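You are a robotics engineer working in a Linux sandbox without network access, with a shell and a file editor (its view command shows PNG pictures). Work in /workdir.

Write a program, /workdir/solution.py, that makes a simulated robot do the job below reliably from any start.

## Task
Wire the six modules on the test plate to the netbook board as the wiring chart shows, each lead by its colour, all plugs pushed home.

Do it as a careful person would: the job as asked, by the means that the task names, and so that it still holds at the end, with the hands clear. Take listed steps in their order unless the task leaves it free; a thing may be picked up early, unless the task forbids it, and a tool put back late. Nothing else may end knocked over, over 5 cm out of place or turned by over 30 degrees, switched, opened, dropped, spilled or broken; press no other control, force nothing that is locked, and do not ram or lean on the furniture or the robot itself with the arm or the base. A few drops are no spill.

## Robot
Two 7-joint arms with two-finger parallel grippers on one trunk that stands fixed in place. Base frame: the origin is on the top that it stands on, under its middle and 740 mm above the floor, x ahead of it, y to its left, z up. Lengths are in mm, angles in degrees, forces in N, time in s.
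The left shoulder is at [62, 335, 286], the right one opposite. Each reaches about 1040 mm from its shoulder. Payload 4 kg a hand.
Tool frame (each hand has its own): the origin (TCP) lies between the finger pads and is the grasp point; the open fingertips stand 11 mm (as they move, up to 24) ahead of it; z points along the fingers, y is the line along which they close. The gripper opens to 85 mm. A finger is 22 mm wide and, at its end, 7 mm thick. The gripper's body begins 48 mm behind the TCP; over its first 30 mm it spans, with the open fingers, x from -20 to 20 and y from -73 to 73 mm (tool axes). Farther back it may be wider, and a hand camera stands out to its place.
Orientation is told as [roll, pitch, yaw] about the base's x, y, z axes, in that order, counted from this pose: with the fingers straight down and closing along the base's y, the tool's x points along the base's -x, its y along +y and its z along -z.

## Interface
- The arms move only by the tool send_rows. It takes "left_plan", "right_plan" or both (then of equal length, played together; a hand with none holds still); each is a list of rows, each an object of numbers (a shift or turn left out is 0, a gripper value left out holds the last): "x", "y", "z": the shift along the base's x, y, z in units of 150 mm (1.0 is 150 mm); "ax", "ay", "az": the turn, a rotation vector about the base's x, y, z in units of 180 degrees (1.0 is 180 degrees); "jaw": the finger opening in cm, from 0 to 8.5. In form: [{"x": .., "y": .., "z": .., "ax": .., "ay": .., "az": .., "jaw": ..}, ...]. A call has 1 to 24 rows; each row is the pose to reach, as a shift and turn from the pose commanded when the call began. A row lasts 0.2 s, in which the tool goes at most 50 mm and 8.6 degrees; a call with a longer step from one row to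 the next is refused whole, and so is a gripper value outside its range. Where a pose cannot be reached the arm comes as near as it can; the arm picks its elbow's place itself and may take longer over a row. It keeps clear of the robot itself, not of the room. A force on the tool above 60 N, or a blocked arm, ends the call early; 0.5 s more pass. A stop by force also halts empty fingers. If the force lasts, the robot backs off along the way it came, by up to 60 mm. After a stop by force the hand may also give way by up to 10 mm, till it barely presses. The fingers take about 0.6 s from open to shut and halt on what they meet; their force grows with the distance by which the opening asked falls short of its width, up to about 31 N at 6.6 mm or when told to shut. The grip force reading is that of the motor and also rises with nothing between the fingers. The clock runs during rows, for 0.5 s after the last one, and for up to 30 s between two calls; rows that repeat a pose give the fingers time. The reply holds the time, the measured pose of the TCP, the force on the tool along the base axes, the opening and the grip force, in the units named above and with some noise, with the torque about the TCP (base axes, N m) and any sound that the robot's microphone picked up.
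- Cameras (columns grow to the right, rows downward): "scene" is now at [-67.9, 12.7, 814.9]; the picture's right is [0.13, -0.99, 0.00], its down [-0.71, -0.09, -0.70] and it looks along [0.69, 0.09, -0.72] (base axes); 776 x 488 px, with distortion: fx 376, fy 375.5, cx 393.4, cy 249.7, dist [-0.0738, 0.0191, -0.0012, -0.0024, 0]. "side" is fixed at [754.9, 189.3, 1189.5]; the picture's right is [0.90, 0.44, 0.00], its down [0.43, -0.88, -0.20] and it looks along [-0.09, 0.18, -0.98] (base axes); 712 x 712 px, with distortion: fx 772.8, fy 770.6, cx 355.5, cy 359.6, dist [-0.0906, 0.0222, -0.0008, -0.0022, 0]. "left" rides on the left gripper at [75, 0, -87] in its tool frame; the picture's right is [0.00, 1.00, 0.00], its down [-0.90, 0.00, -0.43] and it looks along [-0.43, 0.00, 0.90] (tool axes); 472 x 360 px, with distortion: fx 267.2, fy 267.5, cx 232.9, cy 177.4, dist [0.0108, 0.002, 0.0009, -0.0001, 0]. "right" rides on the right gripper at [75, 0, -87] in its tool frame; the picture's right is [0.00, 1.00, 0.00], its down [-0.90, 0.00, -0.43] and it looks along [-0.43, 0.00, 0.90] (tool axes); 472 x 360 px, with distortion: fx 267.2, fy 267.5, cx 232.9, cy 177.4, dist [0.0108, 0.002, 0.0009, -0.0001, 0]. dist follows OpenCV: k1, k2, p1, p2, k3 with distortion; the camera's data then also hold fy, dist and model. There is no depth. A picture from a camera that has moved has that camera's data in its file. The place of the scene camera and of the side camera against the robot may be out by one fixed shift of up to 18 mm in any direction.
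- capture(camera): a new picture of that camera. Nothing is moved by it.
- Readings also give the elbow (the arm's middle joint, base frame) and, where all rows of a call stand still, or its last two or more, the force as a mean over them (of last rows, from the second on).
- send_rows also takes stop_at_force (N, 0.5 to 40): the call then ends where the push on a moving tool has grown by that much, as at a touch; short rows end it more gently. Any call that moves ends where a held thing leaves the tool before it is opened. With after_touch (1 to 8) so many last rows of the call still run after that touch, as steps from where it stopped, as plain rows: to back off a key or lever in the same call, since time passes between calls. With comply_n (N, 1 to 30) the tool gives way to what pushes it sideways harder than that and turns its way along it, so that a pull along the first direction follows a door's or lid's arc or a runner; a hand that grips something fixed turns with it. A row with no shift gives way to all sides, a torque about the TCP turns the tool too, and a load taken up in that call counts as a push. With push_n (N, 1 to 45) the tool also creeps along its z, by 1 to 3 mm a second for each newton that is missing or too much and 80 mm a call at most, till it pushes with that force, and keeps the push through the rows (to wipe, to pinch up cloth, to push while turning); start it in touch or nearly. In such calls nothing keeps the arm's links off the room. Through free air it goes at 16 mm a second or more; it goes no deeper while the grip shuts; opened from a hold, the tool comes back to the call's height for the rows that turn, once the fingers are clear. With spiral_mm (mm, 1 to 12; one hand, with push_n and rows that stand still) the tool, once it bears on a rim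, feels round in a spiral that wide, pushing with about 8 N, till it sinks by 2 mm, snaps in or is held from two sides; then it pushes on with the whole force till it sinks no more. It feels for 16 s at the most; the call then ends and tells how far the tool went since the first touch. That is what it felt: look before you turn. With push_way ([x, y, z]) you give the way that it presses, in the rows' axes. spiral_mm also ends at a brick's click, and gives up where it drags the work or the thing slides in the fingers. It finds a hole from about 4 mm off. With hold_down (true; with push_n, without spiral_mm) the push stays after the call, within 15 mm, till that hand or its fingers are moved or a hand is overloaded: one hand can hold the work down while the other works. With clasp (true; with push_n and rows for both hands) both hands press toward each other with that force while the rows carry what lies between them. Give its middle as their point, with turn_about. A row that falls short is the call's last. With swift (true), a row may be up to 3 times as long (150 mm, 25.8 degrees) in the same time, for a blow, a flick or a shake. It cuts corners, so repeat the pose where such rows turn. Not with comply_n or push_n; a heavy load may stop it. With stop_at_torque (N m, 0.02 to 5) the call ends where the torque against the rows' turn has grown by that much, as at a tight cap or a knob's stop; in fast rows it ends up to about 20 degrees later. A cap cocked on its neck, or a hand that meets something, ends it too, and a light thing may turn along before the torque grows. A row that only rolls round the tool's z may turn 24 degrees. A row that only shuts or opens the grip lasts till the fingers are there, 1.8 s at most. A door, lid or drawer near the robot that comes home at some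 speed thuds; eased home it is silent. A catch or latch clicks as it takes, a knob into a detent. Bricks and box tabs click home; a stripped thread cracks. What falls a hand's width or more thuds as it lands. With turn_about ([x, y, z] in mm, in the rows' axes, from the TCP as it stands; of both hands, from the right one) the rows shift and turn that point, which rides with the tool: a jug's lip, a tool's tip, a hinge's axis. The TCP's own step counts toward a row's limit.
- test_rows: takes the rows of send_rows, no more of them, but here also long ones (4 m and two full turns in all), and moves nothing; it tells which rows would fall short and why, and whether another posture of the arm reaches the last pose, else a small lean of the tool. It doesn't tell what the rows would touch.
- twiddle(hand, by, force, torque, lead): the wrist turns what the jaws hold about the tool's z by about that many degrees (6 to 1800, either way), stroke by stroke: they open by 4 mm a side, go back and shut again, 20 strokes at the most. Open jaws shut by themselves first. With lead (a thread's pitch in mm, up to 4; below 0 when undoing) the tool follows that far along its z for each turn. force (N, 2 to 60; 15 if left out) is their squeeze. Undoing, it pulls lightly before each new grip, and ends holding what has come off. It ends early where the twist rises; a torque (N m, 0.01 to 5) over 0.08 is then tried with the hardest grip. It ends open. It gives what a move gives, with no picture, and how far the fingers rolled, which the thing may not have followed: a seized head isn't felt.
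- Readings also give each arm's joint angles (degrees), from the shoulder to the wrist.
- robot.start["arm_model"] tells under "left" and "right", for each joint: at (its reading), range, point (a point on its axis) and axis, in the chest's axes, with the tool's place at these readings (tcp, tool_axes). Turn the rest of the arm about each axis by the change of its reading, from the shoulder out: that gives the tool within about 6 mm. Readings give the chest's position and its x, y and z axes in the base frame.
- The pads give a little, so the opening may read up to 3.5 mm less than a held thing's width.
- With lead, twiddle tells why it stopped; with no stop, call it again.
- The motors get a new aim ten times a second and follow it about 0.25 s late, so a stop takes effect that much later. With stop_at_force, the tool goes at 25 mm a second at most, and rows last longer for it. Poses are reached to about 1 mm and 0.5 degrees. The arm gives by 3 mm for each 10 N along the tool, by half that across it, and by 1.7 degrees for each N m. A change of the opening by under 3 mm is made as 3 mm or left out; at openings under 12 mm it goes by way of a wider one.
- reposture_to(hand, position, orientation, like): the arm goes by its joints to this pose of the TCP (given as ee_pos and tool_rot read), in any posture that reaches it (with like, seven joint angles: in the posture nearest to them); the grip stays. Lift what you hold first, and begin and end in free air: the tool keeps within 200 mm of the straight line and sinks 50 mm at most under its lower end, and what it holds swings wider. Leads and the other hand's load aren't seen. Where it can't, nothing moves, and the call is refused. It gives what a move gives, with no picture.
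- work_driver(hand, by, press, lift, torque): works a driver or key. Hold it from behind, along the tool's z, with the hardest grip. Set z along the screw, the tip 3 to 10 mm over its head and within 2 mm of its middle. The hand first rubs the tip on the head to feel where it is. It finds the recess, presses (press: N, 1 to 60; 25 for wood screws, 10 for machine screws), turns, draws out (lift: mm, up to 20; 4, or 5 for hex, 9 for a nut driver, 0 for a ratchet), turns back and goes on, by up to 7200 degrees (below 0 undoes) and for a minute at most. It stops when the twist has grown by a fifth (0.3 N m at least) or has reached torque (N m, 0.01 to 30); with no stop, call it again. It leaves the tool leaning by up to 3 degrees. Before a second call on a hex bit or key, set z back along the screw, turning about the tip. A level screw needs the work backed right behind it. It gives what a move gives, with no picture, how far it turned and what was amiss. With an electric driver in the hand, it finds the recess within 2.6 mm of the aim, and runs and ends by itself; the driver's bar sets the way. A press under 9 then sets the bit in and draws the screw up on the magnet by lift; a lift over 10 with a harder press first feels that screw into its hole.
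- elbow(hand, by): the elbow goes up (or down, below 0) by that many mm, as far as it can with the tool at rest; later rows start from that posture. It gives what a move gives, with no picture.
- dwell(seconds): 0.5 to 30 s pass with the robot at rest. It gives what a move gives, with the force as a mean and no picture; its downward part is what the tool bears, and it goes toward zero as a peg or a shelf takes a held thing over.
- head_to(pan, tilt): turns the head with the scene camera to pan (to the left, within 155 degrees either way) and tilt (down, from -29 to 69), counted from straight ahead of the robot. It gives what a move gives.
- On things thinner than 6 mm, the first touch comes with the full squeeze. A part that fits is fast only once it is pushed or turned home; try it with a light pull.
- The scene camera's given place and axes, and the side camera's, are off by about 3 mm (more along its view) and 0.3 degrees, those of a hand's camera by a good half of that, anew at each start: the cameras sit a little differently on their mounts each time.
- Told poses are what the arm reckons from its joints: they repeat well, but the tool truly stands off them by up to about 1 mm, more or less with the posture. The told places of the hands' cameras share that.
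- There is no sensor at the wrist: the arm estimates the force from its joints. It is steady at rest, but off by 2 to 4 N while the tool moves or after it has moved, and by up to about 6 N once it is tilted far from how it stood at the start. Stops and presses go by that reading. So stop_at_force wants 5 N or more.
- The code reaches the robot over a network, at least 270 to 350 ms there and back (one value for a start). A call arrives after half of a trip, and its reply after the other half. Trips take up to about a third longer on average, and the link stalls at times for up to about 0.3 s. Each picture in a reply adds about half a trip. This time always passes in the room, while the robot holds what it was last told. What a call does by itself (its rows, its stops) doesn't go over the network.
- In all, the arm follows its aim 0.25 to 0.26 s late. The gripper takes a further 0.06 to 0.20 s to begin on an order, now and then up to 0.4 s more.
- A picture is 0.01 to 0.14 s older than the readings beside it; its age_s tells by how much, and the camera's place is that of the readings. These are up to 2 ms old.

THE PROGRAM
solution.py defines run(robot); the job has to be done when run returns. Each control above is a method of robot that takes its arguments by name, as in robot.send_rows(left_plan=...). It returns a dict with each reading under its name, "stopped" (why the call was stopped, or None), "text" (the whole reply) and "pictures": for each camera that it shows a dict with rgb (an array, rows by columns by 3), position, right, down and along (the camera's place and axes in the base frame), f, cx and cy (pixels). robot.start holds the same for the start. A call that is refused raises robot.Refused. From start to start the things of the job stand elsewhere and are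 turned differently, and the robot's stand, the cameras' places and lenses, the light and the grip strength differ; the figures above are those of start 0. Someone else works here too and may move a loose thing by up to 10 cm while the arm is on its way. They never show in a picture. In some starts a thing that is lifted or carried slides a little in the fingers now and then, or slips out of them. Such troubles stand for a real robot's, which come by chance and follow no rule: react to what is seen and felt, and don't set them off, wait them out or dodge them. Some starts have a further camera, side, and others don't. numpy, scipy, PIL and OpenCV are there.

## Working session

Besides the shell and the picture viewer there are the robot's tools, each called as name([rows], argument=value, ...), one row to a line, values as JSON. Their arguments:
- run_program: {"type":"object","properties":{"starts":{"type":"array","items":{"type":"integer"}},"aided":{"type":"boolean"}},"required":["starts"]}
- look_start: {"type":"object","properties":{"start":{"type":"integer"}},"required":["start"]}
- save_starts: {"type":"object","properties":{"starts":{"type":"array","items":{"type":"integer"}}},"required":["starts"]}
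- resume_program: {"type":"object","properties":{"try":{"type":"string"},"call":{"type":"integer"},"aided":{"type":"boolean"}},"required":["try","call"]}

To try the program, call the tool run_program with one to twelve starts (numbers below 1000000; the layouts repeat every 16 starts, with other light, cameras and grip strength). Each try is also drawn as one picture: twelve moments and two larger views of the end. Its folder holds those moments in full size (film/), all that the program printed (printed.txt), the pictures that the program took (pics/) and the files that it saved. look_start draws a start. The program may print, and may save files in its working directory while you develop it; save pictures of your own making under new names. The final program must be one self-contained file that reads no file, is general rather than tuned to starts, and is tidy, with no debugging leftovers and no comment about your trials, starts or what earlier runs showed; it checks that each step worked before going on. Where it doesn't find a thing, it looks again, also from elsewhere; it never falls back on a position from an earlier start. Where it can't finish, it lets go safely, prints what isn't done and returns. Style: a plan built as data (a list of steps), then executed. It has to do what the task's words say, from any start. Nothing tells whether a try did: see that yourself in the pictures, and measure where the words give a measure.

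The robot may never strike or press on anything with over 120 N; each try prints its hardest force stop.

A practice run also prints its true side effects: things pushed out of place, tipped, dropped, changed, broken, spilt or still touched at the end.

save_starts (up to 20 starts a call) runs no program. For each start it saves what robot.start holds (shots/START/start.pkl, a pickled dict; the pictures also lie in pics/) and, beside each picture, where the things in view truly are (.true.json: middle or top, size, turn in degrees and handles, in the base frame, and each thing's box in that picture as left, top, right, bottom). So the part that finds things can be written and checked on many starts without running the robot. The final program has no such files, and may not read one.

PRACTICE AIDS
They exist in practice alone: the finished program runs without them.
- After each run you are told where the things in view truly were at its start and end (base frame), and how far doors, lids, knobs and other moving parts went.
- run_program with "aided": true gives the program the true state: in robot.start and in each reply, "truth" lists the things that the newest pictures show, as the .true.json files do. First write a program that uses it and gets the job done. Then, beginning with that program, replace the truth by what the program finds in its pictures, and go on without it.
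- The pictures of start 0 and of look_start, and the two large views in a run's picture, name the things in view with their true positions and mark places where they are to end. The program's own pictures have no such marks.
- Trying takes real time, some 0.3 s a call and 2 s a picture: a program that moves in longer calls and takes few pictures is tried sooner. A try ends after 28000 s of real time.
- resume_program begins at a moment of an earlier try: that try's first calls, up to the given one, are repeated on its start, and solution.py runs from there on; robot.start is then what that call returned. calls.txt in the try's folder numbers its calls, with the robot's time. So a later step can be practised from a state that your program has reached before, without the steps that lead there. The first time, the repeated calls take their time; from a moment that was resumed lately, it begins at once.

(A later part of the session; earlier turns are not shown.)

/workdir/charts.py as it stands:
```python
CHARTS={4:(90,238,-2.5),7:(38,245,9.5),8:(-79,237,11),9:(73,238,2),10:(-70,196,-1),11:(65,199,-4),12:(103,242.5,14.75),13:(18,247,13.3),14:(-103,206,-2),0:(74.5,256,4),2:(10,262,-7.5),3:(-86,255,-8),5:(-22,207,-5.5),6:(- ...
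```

```bash
cd /workdir && pgrep -af sim.py; cat /tmp/sa.txt /tmp/sb.txt 2>/dev/null | cut -c1-300; wc -l src/*.py
```

```text
7 ok 487s cpu 237 ['bwogry'] q6min -23 q5max 150 sw -5..63 lax ['grasp', 'grasp'] 
12 ok 489s cpu 252 ['bwogry'] q6min 12 q5max 150 sw -5..47 lax [] 
9 ok 507s cpu 223 ['bwogry'] q6min 12 q5max 146 sw -17..47 lax [] 
11 ok 499s cpu 246 ['bwogry'] q6min -30 q5max 155 sw -9..53 lax ['grasp', 'bring_over'] 
14 FAIL Trouble('the arm fell short') halt:740 < go:732 < go:8 < steer:660 chart [-103.  205.   -2.] == orangeLAX bring_over Pose(place=array([ 165.56452699, -129.65486237,   74.6439937 ]), heading=np.float64(147.27242398572827), 
  117 src/a_base.py
  341 src/b_see.py
  522 src/c_arm.py
  217 src/d_job.py
  518 src/e_job.py
   68 src/f_run.py
 1783 total
```

```bash
cd /workdir && cat src/c_arm.py
```

```text
# ---------------------------------------------------------------- the arm

class Pose(namedtuple("Pose", "place heading lean")):
    """A pose of the tool. Its camera is on the side opposite the heading; lean tips the fingers to the heading."""

    @property
    def axes(self):
        return turn("z", self.heading) @ turn("y", -self.lean) @ TOOL_DOWN

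    @classmethod
    def putting(cls, point, place, heading, lean):
        """The pose that has a point of the tool at a place."""
        return cls(place - cls(None, heading, lean).axes @ point, heading, lean)

    @classmethod
    def viewing(cls, target, distance, heading, lean, rise=0):
        """The pose whose camera sees the target so many degrees above the picture's middle."""
        return cls.putting(CAMERA_PLACE + distance * turn("y", rise) @ CAMERA_AXIS, target, heading, lean)

    def at(self, point):
        return self.place + point @ self.axes.T

    def shifted(self, shift):
        return self._replace(place=self.place + shift)


def between(poses, step, turn_step):
    """The poses along a path after its first, no farther apart than the steps."""
    for a, b in zip(poses, poses[1:]):
        swing = np.hypot(b.heading - a.heading, b.lean - a.lean)
        count = int(np.ceil(max(norm(b.place - a.place) / step, swing / turn_step, 1e-6)))
        for share in np.arange(1, count + 1) / count:
            yield Pose(*(x + (y - x) * share for x, y in zip(a, b)))


# margin: by how many mm a pose is in reach; poise: how far the wrist is from its dead point and the elbow from straying.
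Posture = namedtuple("Posture", "wrist elbow margin poise angles")
SWING_BEST = 21                         # the elbow's swing from the top toward the front, away from the wall
SWING_PLAY, SWING_MOST = 26, 42         # how far off that it is brought back, and where it counts as straying
SWING_FLOOR = 120                       # with the tool below this height the elbow is left alone
BEND_LEAST = 13                         # with a straighter wrist, the arm's motion cannot be foreseen
JOINT_RESERVE = (0, 0, 0, 0, 20, 0, 6)  # the wrist's rolling joints are the hardest to foresee


class Chain:
    """The arm's joints, in the base frame and in radians."""

    def __init__(self, start):
        model, chest = start["arm_model"]["left"], np.array(start["chest position"])
        self.zero, self.range = np.radians(model["at"]), np.radians(model["range"])
        self.points, self.tcp = model["point"] + chest, model["tcp"] + chest
        self.axes = model["axis"] / norm(np.array(model["axis"]))[:, None]
        self.tool = Rotation.from_matrix(np.transpose(model["tool_axes"])).as_matrix()

    def forward(self, angles):
        """The tool's place and axes, and each joint's place and axis."""
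        swings = Rotation.from_rotvec(self.axes * (angles - self.zero)[:, None]).as_matrix()
        total, shift, points, axes = np.eye(3), np.zeros(3), [], []
        for point, axis, swing in zip(self.points, self.axes, swings):
            points.append(total @ point + shift)
            axes.append(total @ axis)
            total = total @ swing
            shift = points[-1] - total @ point
        return total @ self.tcp + shift, total @ self.tool, np.array(points), np.array(axes)

    def step(self, angles, place, axes, elbow=None):
        """The angles at a pose near by, reached as the robot does it: by the least motion of the joints."""
        for _ in range(3 if elbow is None else 40):
            tcp, tool, points, hinges = self.forward(angles)
            error = np.append((place - tcp) / 300, Rotation.from_matrix(axes @ tool.T).as_rotvec())
            slopes = np.hstack([np.cross(hinges, tcp - points) / 300, hinges])
            if elbow is not None:
                error = np.append(error, (elbow - points[3]) / 1500)
                slopes = np.hstack([slopes, np.cross(hinges, points[3] - points) * (np.arange(7) < 3)[:, None] / 1500])
            change = np.linalg.solve(slopes @ slopes.T + 1e-3 * np.eye(7), slopes @ error)
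            angles = np.clip(angles + change / max(1, abs(change).max() / 0.3), *self.range.T)
        return angles

    def spare(self, angles):
        """By how many degrees the joints stay off their ends, and the upper arm off the vertical, where it flips."""
        return min(*np.degrees(abs(angles[:, None] - self.range).min(1)) - JOINT_RESERVE, np.degrees(angles[1]))

    def swing(self, angles):
        """How far the elbow is swung from the top, in degrees about the line from shoulder to wrist."""
        shoulder, elbow, wrist = self.forward(angles)[2][1::2]
        out = (wrist - shoulder) / norm(wrist - shoulder)
        up = UP - out * out[2]
        return np.degrees(np.arctan2(np.cross(up, elbow - shoulder) @ out, up @ (elbow - shoulder)))

    def elbow(self, angles, swing):
        """Where the elbow is with another swing."""
        shoulder, elbow, wrist = self.forward(angles)[2][1::2]
        about = (wrist - shoulder) / norm(wrist - shoulder) * (swing - self.swing(angles))
        return shoulder + Rotation.from_rotvec(about, degrees=True).apply(elbow - shoulder)


class Arm:
    """The left arm, commanded and read in the plate's frame."""

    def __init__(self, robot, room):
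        self.robot, self.room, self.mount, self.jaw = robot, room, np.zeros(6), 85
        self.chain = Chain(robot.start)
        shoulder, elbow, wrist = self.chain.points[1::2]
        self.links = norm(elbow - shoulder), norm(wrist - elbow), norm(self.chain.tcp - wrist)
        self.reply = robot.start
        self.snapped, self.popped = False, False        # whether a plug was heard going in, or coming out
        self.aim = self.told()
        self.use_frame(Frame())

    def told(self):
        angles = Rotation.from_euler("xyz", self.reply["left_tool_rot"], degrees=True)
        return np.array(self.reply["left_ee_pos"], float), angles.as_matrix() @ TOOL_DOWN

    def use_frame(self, frame):
        self.frame = frame
        self.shoulder = frame.inside(self.chain.points[1], np.eye(3))[0]
        self.pose = self.as_pose(*self.aim)

    def as_pose(self, place, axes):
        place, axes = self.frame.inside(place, axes)
        heading = bearing(axes[:, 1]) - 90
        lean = np.degrees(np.arctan2(axes[:, 2] @ way(heading), -axes[2, 2]))
        return self.unwound(Pose(place, heading, lean))

    def unwound(self, pose):
        """The pose with its heading counted as the last joint has to turn."""
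        return pose._replace(heading=pose.heading + 360 * round(self.usual(pose)[-1] / 360))

    def usual(self, pose):
        """The wrist and the elbow in the usual posture, with the wrist's bend and the last joint's angle."""
        upper, fore, hand = self.links
        axes = pose.axes
        wrist = pose.place - hand * axes[:, 2]
        span = norm(wrist - self.shoulder)
        out = (wrist - self.shoulder) / span
        along = min((upper ** 2 - fore ** 2 + span ** 2) / (2 * span), upper)
        front = np.array([out[1], -out[0], 0]) / norm(out[:2])
        aside = np.sin(np.radians(SWING_BEST)) * front + np.cos(np.radians(SWING_BEST)) * np.cross(front, out)
        elbow = self.shoulder + along * out + np.sqrt(upper ** 2 - along ** 2) * aside
        forearm = (wrist - elbow) @ axes
        bend = np.degrees(np.arctan2(norm(forearm[:2]), forearm[2]))
        roll = 180 - pose.heading + bearing(pose.place - self.shoulder)
        return wrist, elbow, bend, roll + wrap(-bearing(forearm) - roll) * min(bend / 30, 1)

    def posture(self, pose):
        wrist, elbow, bend, roll = self.usual(pose)
        span = norm(wrist - self.shoulder)
        margin = min(sum(self.links[:2]) - 12 - span, span - 262, 4 * (113 - bend), 4 * (163 - abs(roll)))
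        return Posture(wrist, elbow, margin, 4 * (bend - BEND_LEAST), None)

    def posture_with(self, pose, angles):
        elbow, wrist = self.frame.inside(self.chain.forward(angles)[2][3::2], np.eye(3))[0]
        poise = min(np.degrees(angles[5]) - BEND_LEAST, SWING_MOST - abs(self.chain.swing(angles) - SWING_BEST))
        return Posture(wrist, elbow, self.posture(pose).margin + 20, 4 * poise, angles)

    def foresee(self, last, angles, path):
        """The postures along a path from a pose; None stands where the elbow is to be brought back first."""
        for pose in path:
            ahead = self.chain.step(angles, *self.in_base(pose))
            play = SWING_PLAY if pose.place[2] > SWING_FLOOR and np.degrees(ahead[1]) > 15 else SWING_PLAY / 2
            if last.place[2] > SWING_FLOOR and abs(self.chain.swing(ahead) - SWING_BEST) > play:
                angles = self.chain.step(angles, *self.in_base(last), elbow=self.chain.elbow(angles, SWING_BEST))
                ahead = self.chain.step(angles, *self.in_base(pose))
                yield last, None
            angles, last = ahead, pose
            yield pose, self.posture_with(pose, angles)

    def reposture(self, angles):
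        place, axes = self.aim
        turned = Rotation.from_matrix(axes @ TOOL_DOWN).as_euler("xyz", degrees=True)
        self.reply = self.robot.reposture_to(hand="left", position=place.tolist(), orientation=turned.tolist(),
                                             like=np.degrees(angles).tolist())
        if self.reply["stopped"]:
            self.halt(self.reply["stopped"])

    def tidy(self):
        """Swings the elbow back to its best place as far as the robot will, in steps that hardly move the tool."""
        swing = self.chain.swing(self.angles)
        with suppress(self.robot.Refused):
            for goal in np.linspace(swing, SWING_BEST, 1 + round(abs(swing - SWING_BEST) / 12))[1:]:
                self.reposture(self.chain.step(self.angles, *self.aim, elbow=self.chain.elbow(self.angles, goal)))

    def unwind(self, always=False):
        """Takes the usual posture, if the wrist has flipped out of it."""
        usual = np.radians([0, 35, 20, 70, -10, 80, 150 - self.pose.heading])
        usual = self.chain.step(usual, *self.aim, elbow=self.chain.elbow(self.angles, SWING_BEST))
        if always or np.degrees(abs(usual - self.angles)).max() > 45:
            self.reposture(usual)

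    def steer(self, poses, speed=200, jaw=None):
        """Moves through the poses, and stops on the way where the elbow would stray."""
        def steady():
            return len(list(takewhile(lambda step: step[1], self.foresee(self.pose, self.angles, path))))

        path = list(between([self.pose, *poses], speed / 5.01, min(speed / 23, 7.9)))
        while path:
            if not steady():
                self.tidy()
            count = max(steady(), 1)
            self.go(*path[:count], speed=speed, jaw=jaw)
            del path[:count]

    @property
    def actual(self):
        return self.as_pose(*self.told())

    @property
    def angles(self):
        return np.radians(self.reply["left_joint angles"])

    @property
    def force(self):
        return np.array(self.reply["left_wrist_force"]) @ self.frame.axes

    @property
    def gap(self):
        return self.reply["left_finger_gap"]

    def in_base(self, pose):
        moved = self.frame.moved(pose.place, pose.axes)
        return moved.origin, moved.axes

    def swing_to(self, axes):
        return Rotation.from_matrix(axes @ self.aim[1].T).as_rotvec(degrees=True)

    def rows(self, poses):
        rows = []
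        for count, (place, axes) in enumerate(map(self.in_base, poses), 1):
            swing = self.swing_to(axes)
            values = [*(place - self.aim[0]) / 150, *swing / max(1, norm(swing) / count / 8.3) / 180, self.jaw / 10]
            rows.append(dict(zip(("x", "y", "z", "ax", "ay", "az", "jaw"), map(float, values))))
        return rows

    def room_along(self, path):
        """The arm's margins to the chart and the walls, where it stands and along a path."""
        angles, gaps = self.angles, []
        for pose in [self.pose, *path]:
            angles = self.chain.step(angles, *self.in_base(pose))
            gaps.append(self.room.room_for(pose, self.jaw, self.posture_with(pose, angles), self.shoulder))
        return gaps

    def guard(self, path):
        gaps = self.room_along(path) if self.room.chart is not None else [0]
        if min(gaps) < min(gaps[0] - 2, -2):
            raise Trouble("the arm would meet the chart or a wall")

    def go(self, *poses, speed=200, jaw=None, rest=1, slack=10):
        """Moves through the poses at so many mm a second, and waits so many rows at the last."""
        self.jaw = self.jaw if jaw is None else jaw
        roll = norm(self.swing_to(self.in_base(self.pose)[1]))      # a stop may have left some; it is taken out first
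        path = [self.pose] * int((roll + 6) / 7)
        path += between([self.pose, *(poses or [self.pose])], speed / 5, min(speed / 22, 8))
        self.guard(path)
        path += path[-1:] * rest
        for part in np.array_split(np.arange(len(path)), -(-len(path) // 24)):
            gap, self.reply = self.gap, self.robot.send_rows(left_plan=self.rows([path[index] for index in part]))
            text, stopped = self.reply["text"], self.reply["stopped"]
            heard = "".join(line for line in text.splitlines() if line.startswith("heard"))
            self.snapped, self.popped = self.snapped or "snap" in heard, self.popped or "pop" in heard
            self.pose = path[part[-1]]
            self.aim = self.in_base(self.pose)
            if "leant on" in text:
                self.halt("the arm leant on something")
            if "pop" in heard and self.jaw:
                self.halt("the hand caught a lead and pulled a plug out")
            if "left the tool" in (stopped or "") and self.gap > gap - 1.5:     # the fingers still hold what they held
                self.stand()
                onward = min(part, key=lambda index: norm(path[index].place - self.pose.place))
                return self.go(*path[onward:], speed=speed, slack=slack)
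            place, axes = self.told()
            if stopped or "out of reach" in text or norm(place - self.aim[0]) > slack or norm(self.swing_to(axes)) > 5:
                self.halt(stopped or "the arm fell short")

    def stand(self):
        """Takes the pose where the hand has stopped as the one commanded."""
        self.aim, self.pose = self.told(), self.actual

    def halt(self, why):
        self.stand()
        raise Trouble(why)

    def settle(self, pose, point):
        """Goes to a pose close by and trims it, by a little at most, till a point of the tool is in its place."""
        self.go(pose, speed=60, rest=2)
        for _ in range(3):
            error = pose.at(point) - self.placed(point)
            if norm(error) < 0.35:
                break
            self.go(self.pose.shifted(np.clip(error, -0.8, 0.8)), speed=60, rest=2)

    def placed(self, point):
        """Where a point of the tool is, by the readings."""
        place, axes = self.frame.inside(*self.told())
        return place + axes @ point

    def look(self):
        return View(self.robot.capture(camera="left")["pictures"]["left"], self.frame, self.mount)


def finger_end(jaw):
    """How far the fingertips stand ahead of the TCP; they swing back as they open."""
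    return np.sqrt(57 ** 2 - (jaw / 2 - 6) ** 2) - 33


@lru_cache
def hand_boxes(jaw):
    """The hand as rounded boxes in the tool's frame, mirrored in y: x, y and z ranges and a radius."""
    side, end = jaw / 2, finger_end(jaw)
    return np.array([
        (-11, 11, side, side + 7, end - 38, end, 0),                    # pad
        (-7, 7, side + 7, side + 14, end - 38, end - 4, 0),             # finger
        (-10, 10, side + 4, side + 26, -40, end - 42, 4),               # finger joint
        (-14, 14, 0, 56 + side / 4, -88, -50, 6),                       # knuckles
        (-12, 12, 0, 14, -150, -118, 26),                               # gripper body
        (0, 0, 0, 0, -320, -190, 48),                                   # wrist
        (30, 62, 0, 35, -172, -138, 12),                                # wrist housing
        (35, 68, 0, 4, -122, -108, 3),                                  # camera stalk
        (75, 87, 0, 1, -106, -94, 13),                                  # camera
    ], float)


@lru_cache
def hand_corners(jaw):
    return np.array([(*corner, box[6]) for box in hand_boxes(jaw) for side in (1, -1)
                     for corner in product(box[0:2], [side * box[3]], box[4:6])])


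def clearance(pose, jaw, balls):
    """The least distance between the hand and some balls (rows of x, y, z and radius)."""
    local = (balls[:, :3] - pose.place) @ pose.axes
    near = (abs(local[:, :2]) < 150).all(1) & (local[:, 2] < 80)
    if not near.any():
        return 50.0
    local, boxes = local[near], hand_boxes(jaw)[:, None]
    local[:, 1] = abs(local[:, 1])
    beyond = np.maximum(boxes[..., 0:6:2] - local, local - boxes[..., 1:6:2])
    distance = norm(np.maximum(beyond, 0)) + np.minimum(beyond.max(-1), 0) - boxes[..., 6] - balls[near, 3]
    return min(distance.min(), 50.0)


# ---------------------------------------------------------------- the room

def balls_at(points, radius):
    points = np.reshape(points, (-1, 3))
    return np.column_stack([points, np.full(len(points), radius)])


def level_gap(balls, points):
    """How near some points come to the balls' middles, seen from above."""
    return norm(balls[:, None, :2] - np.reshape(points, (-1, 3))[:, :2]).min(initial=np.inf)


def seated_plug(name):
    return np.array([(*mouth(name) + UP * height, radius) for height, radius in ((8, 8), (17, 8), (26, 4), (33, 3))])


def sag(a, b):
    """The rough course of a cable between two seated plugs: it bends over above each and sags between them."""
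    share = np.linspace(0, 1, 15)[:, None]
    return (mouth(a) * (1 - share) + mouth(b) * share) * [1, 1, 0] + UP * (72 + 16 * np.cos(2 * np.pi * share))


def trailing(socket, place):
    """The rough course of a cable from a seated plug to one that lies on the bench."""
    share = np.linspace(0.03, 0.6, 14)[:, None]
    height = np.interp(share, (0, 0.05, 0.13, 0.23, 0.4, 0.6), (65, 82, 85, 68, 36, 14))
    return (mouth(socket) * (1 - share) + place * share) * [1, 1, 0] + UP * height


class Room:
    """What the hand has to keep clear of."""

    def __init__(self):
        self.chart, self.wiring, self.seated = None, {}, set()
        self.lying, self.trail, self.failures = {}, np.zeros((0, 3)), []
        fixed = [balls_at(level_grid(mouth(name), 7, 7, SOCKET_TOP - 4), 4) for name in SOCKETS]
        fixed += [balls_at(level_grid((1.36 * x, y), 18, 9, 24), 5) for x, y, _ in MODULES.values()]
        fixed.append(balls_at(level_grid((0, 28), 10, 10, 18), 4))
        for half, top in ((PLATE_HALF, PLATE_TOP), (BOARD_HALF, BOARD_TOP)):
            slab = level_grid((0, 0), np.subtract(half, 3), 4, top - 4)
            fixed += [balls_at(edge, 3.5) for edge in (slab[0], slab[-1], slab[:, 0], slab[:, -1])]
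        fixed.append(balls_at(level_grid((BENCH[0] - 150, 0), (144, 140), 12, 32), 8))
        self.fixed = np.vstack(fixed)

    @contextmanager
    def trying(self, place):
        """Remembers a plug's place if what is tried with it fails."""
        try:
            yield
        except Trouble:
            self.failures.append(place)
            raise

    def ill_luck(self, place):
        """What it costs to try a plug at a place where that has failed before."""
        return (0, 4, np.inf)[min(sum(norm((place - other)[:2]) < 25 for other in self.failures), 2)]

    def chart_gap(self, points):
        """How far points are from the chart and its stand."""
        if self.chart is None:
            return np.full(len(points), np.inf)
        local = (points - [*self.chart[:2], 0]) @ turn("z", self.chart[2])
        across, up, out = (local @ turn("x", CHART_LEAN)).T
        beyond = np.array([abs(across) - CHART_SIZE[0] / 2, up - CHART_SIZE[1], out]).T
        behind = local[:, 1] - CHART_SIZE[1] * np.cos(np.radians(CHART_LEAN)) - 30
        return np.maximum(norm(np.maximum(beyond, 0)) + np.minimum(beyond.max(1), 0), behind)

    def chart_hides(self, eye, points):
        """Which points lie behind the chart, as seen from somewhere."""
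        axes = turn("z", self.chart[2]) @ turn("x", CHART_LEAN)
        eye, points = ((place - [*self.chart[:2], 0]) @ axes for place in (eye, points))
        share = eye[2] / (eye[2] - points[..., 2:] + 1e-9)
        across, up, _ = np.moveaxis(eye + share * (points - eye), -1, 0)
        on_chart = (abs(across) < CHART_SIZE[0] / 2 + 6) & (up < CHART_SIZE[1] + 6) & (up > -6)
        return on_chart & (abs(share[..., 0] - 0.5) < 0.5)

    def hard(self):
        return np.vstack([self.fixed, *map(seated_plug, self.seated)])

    def wired(self):
        return balls_at([sag(*pair) for pair in self.wiring.values() if self.seated >= set(pair)], 4)

    def cables(self):
        return np.vstack([balls_at(self.trail, 4), self.wired()])

    def tall(self):
        """The seated plugs and their cables."""
        return np.vstack([self.cables(), *map(seated_plug, self.seated)])

    def loose(self, but=None):
        return np.vstack([np.zeros((0, 4))] + [balls for colour, balls in self.lying.items() if colour != but])

    def free(self, points):
        """Which points are over the bare bench."""
        x, y = points[..., 0], points[..., 1]
        on_bench = (x > BENCH[0]) & (x < BENCH[1] - 6) & (y > BENCH[2]) & (y < BENCH[3])
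        off_plate = (abs(x) > PLATE_HALF[0]) | (abs(y) > PLATE_HALF[1])
        return on_bench & off_plate & (self.chart_gap(points.reshape(-1, 3)).reshape(x.shape) > 3)

    def free_in(self, view):
        """The test for points that are over the bare bench and in a view's sight."""
        return lambda points: self.free(points) & ~self.chart_hides(view.place, points)

    def gap_at(self, points, colour):
        """How much bare bench is round some points, up to 30 mm."""
        x, y = points[:, 0], points[:, 1]
        gaps = [x - BENCH[0], BENCH[1] - x, y - BENCH[2], self.chart_gap(points),
                np.maximum(abs(x) - PLATE_HALF[0], abs(y) - PLATE_HALF[1])]
        others = self.loose(but=colour)
        return (norm(others[:, None, :2] - points[:, :2]) - others[:, 3:] - 12).min(initial=min(np.min(gaps), 30))

    def room_for(self, pose, jaw, posture, shoulder):
        """The arm's margin to the chart and the walls; next to the shoulder, the upper arm bulges to its left."""
        wrist, elbow, corners = posture.wrist, posture.elbow, hand_corners(jaw)
        limbs = np.vstack([np.linspace(pose.at(-190 * UP), wrist, 4), np.linspace(wrist, elbow, 6)])
        upper = np.linspace(shoulder, elbow, 15)
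        bulge = upper[2:7] + 42 * way(bearing(elbow - shoulder) + 90)
        balls = np.vstack([np.column_stack([pose.at(corners[:, :3]), corners[:, 3]]),
                           balls_at(limbs, 54), balls_at(bulge, 58), balls_at(upper[6::2], 90)])
        gaps = np.min([self.chart_gap(balls[:, :3]), BENCH[1] + 12 - balls[:, 0], BENCH[3] + 12 - balls[:, 1]], 0)
        return (gaps - balls[:, 3]).min()


class Router:
    """Finds ways for the hand that keep in reach, clear of the room, and among the allowed poses."""

    def __init__(self, arm, room, jaw, allowed=lambda pose: True):
        self.arm, self.room, self.jaw, self.allowed = arm, room, jaw, allowed
        self.hard, self.cables = room.hard(), room.cables()
        self.chance = np.random.default_rng(int(arm.reply["clock"]))

    def margins(self, pose, posture):
        """A pose's margins: in reach, to chart and walls, bench, hard things, cables, the joints' ends, in poise."""
        corners = hand_corners(self.jaw)
        return np.array([posture.margin, self.room.room_for(pose, self.jaw, posture, self.arm.shoulder),
                         (pose.at(corners[:, :3])[:, 2] - corners[:, 3]).min(),
                         clearance(pose, self.jaw, self.hard), clearance(pose, self.jaw, self.cables),
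                         np.inf if posture.angles is None else self.arm.chain.spare(posture.angles), posture.poise])

    def ways(self, vias, target, then, poised):
        """Paths to a target that pass near some poses, and from which the arm can go on through some more.

        They come no nearer to anything than is usual, or than their ends are; if asked, they keep the arm poised."""
        def fine(pose, posture, spare=0):
            return self.allowed(pose) and (self.margins(pose, posture) >= least + spare).all()

        def stand_ins(via):
            for spread in np.linspace(0, 1, 16):
                noises = self.chance.normal(size=(15, 5)) * spread * [110, 110, 50, 50, 30]
                poses = (Pose(via.place + noise[:3], via.heading + noise[3], via.lean + noise[4]) for noise in noises)
                yield from islice((pose for pose in poses if fine(pose, arm.posture(pose), 6)), 1)

        def goes_on(angles):
            steps = arm.foresee(target, angles, between([target, *then], 25, 7))
            return all((self.margins(step, posture)[[1, 5, 6]] > [0, 0, least[6]]).all()
                       for step, posture in steps if posture)

        def onward(last, angles, stage):
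            if stage == len(stages):
                yield from [[]] * goes_on(angles)
                return
            for index, pose in enumerate(stages[stage]):
                path = list(between([last, pose], 25, 7))
                if not all(self.allowed(step) and arm.posture(step).margin >= least[0] - 20 for step in path):
                    continue
                for step, posture in arm.foresee(last, angles, path):
                    if posture and not fine(step, posture):
                        break
                else:
                    state = stage, index, round(posture.angles[4] / np.pi)      # the wrist may arrive flipped
                    if state not in tried:
                        tried.add(state)
                        yield from ([pose, *rest] for rest in onward(pose, posture.angles, stage + 1))

        arm, tried = self.arm, set()
        ends = np.min([self.margins(arm.pose, arm.posture_with(arm.pose, arm.angles)),
                       *(self.margins(pose, arm.posture(pose)) for pose in (arm.pose, target))], 0)
        least = np.minimum(ends - [1, 4, 0.5, 1, 15, 0.3, 12], [0, 12, 20, 8, 8, 2, 0 if poised else -np.inf])
        stages = [list(stand_ins(via)) for via in vias] + [[target] * int(arm.posture(target).margin > 0)]
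        return onward(arm.pose, arm.angles, 0)
```

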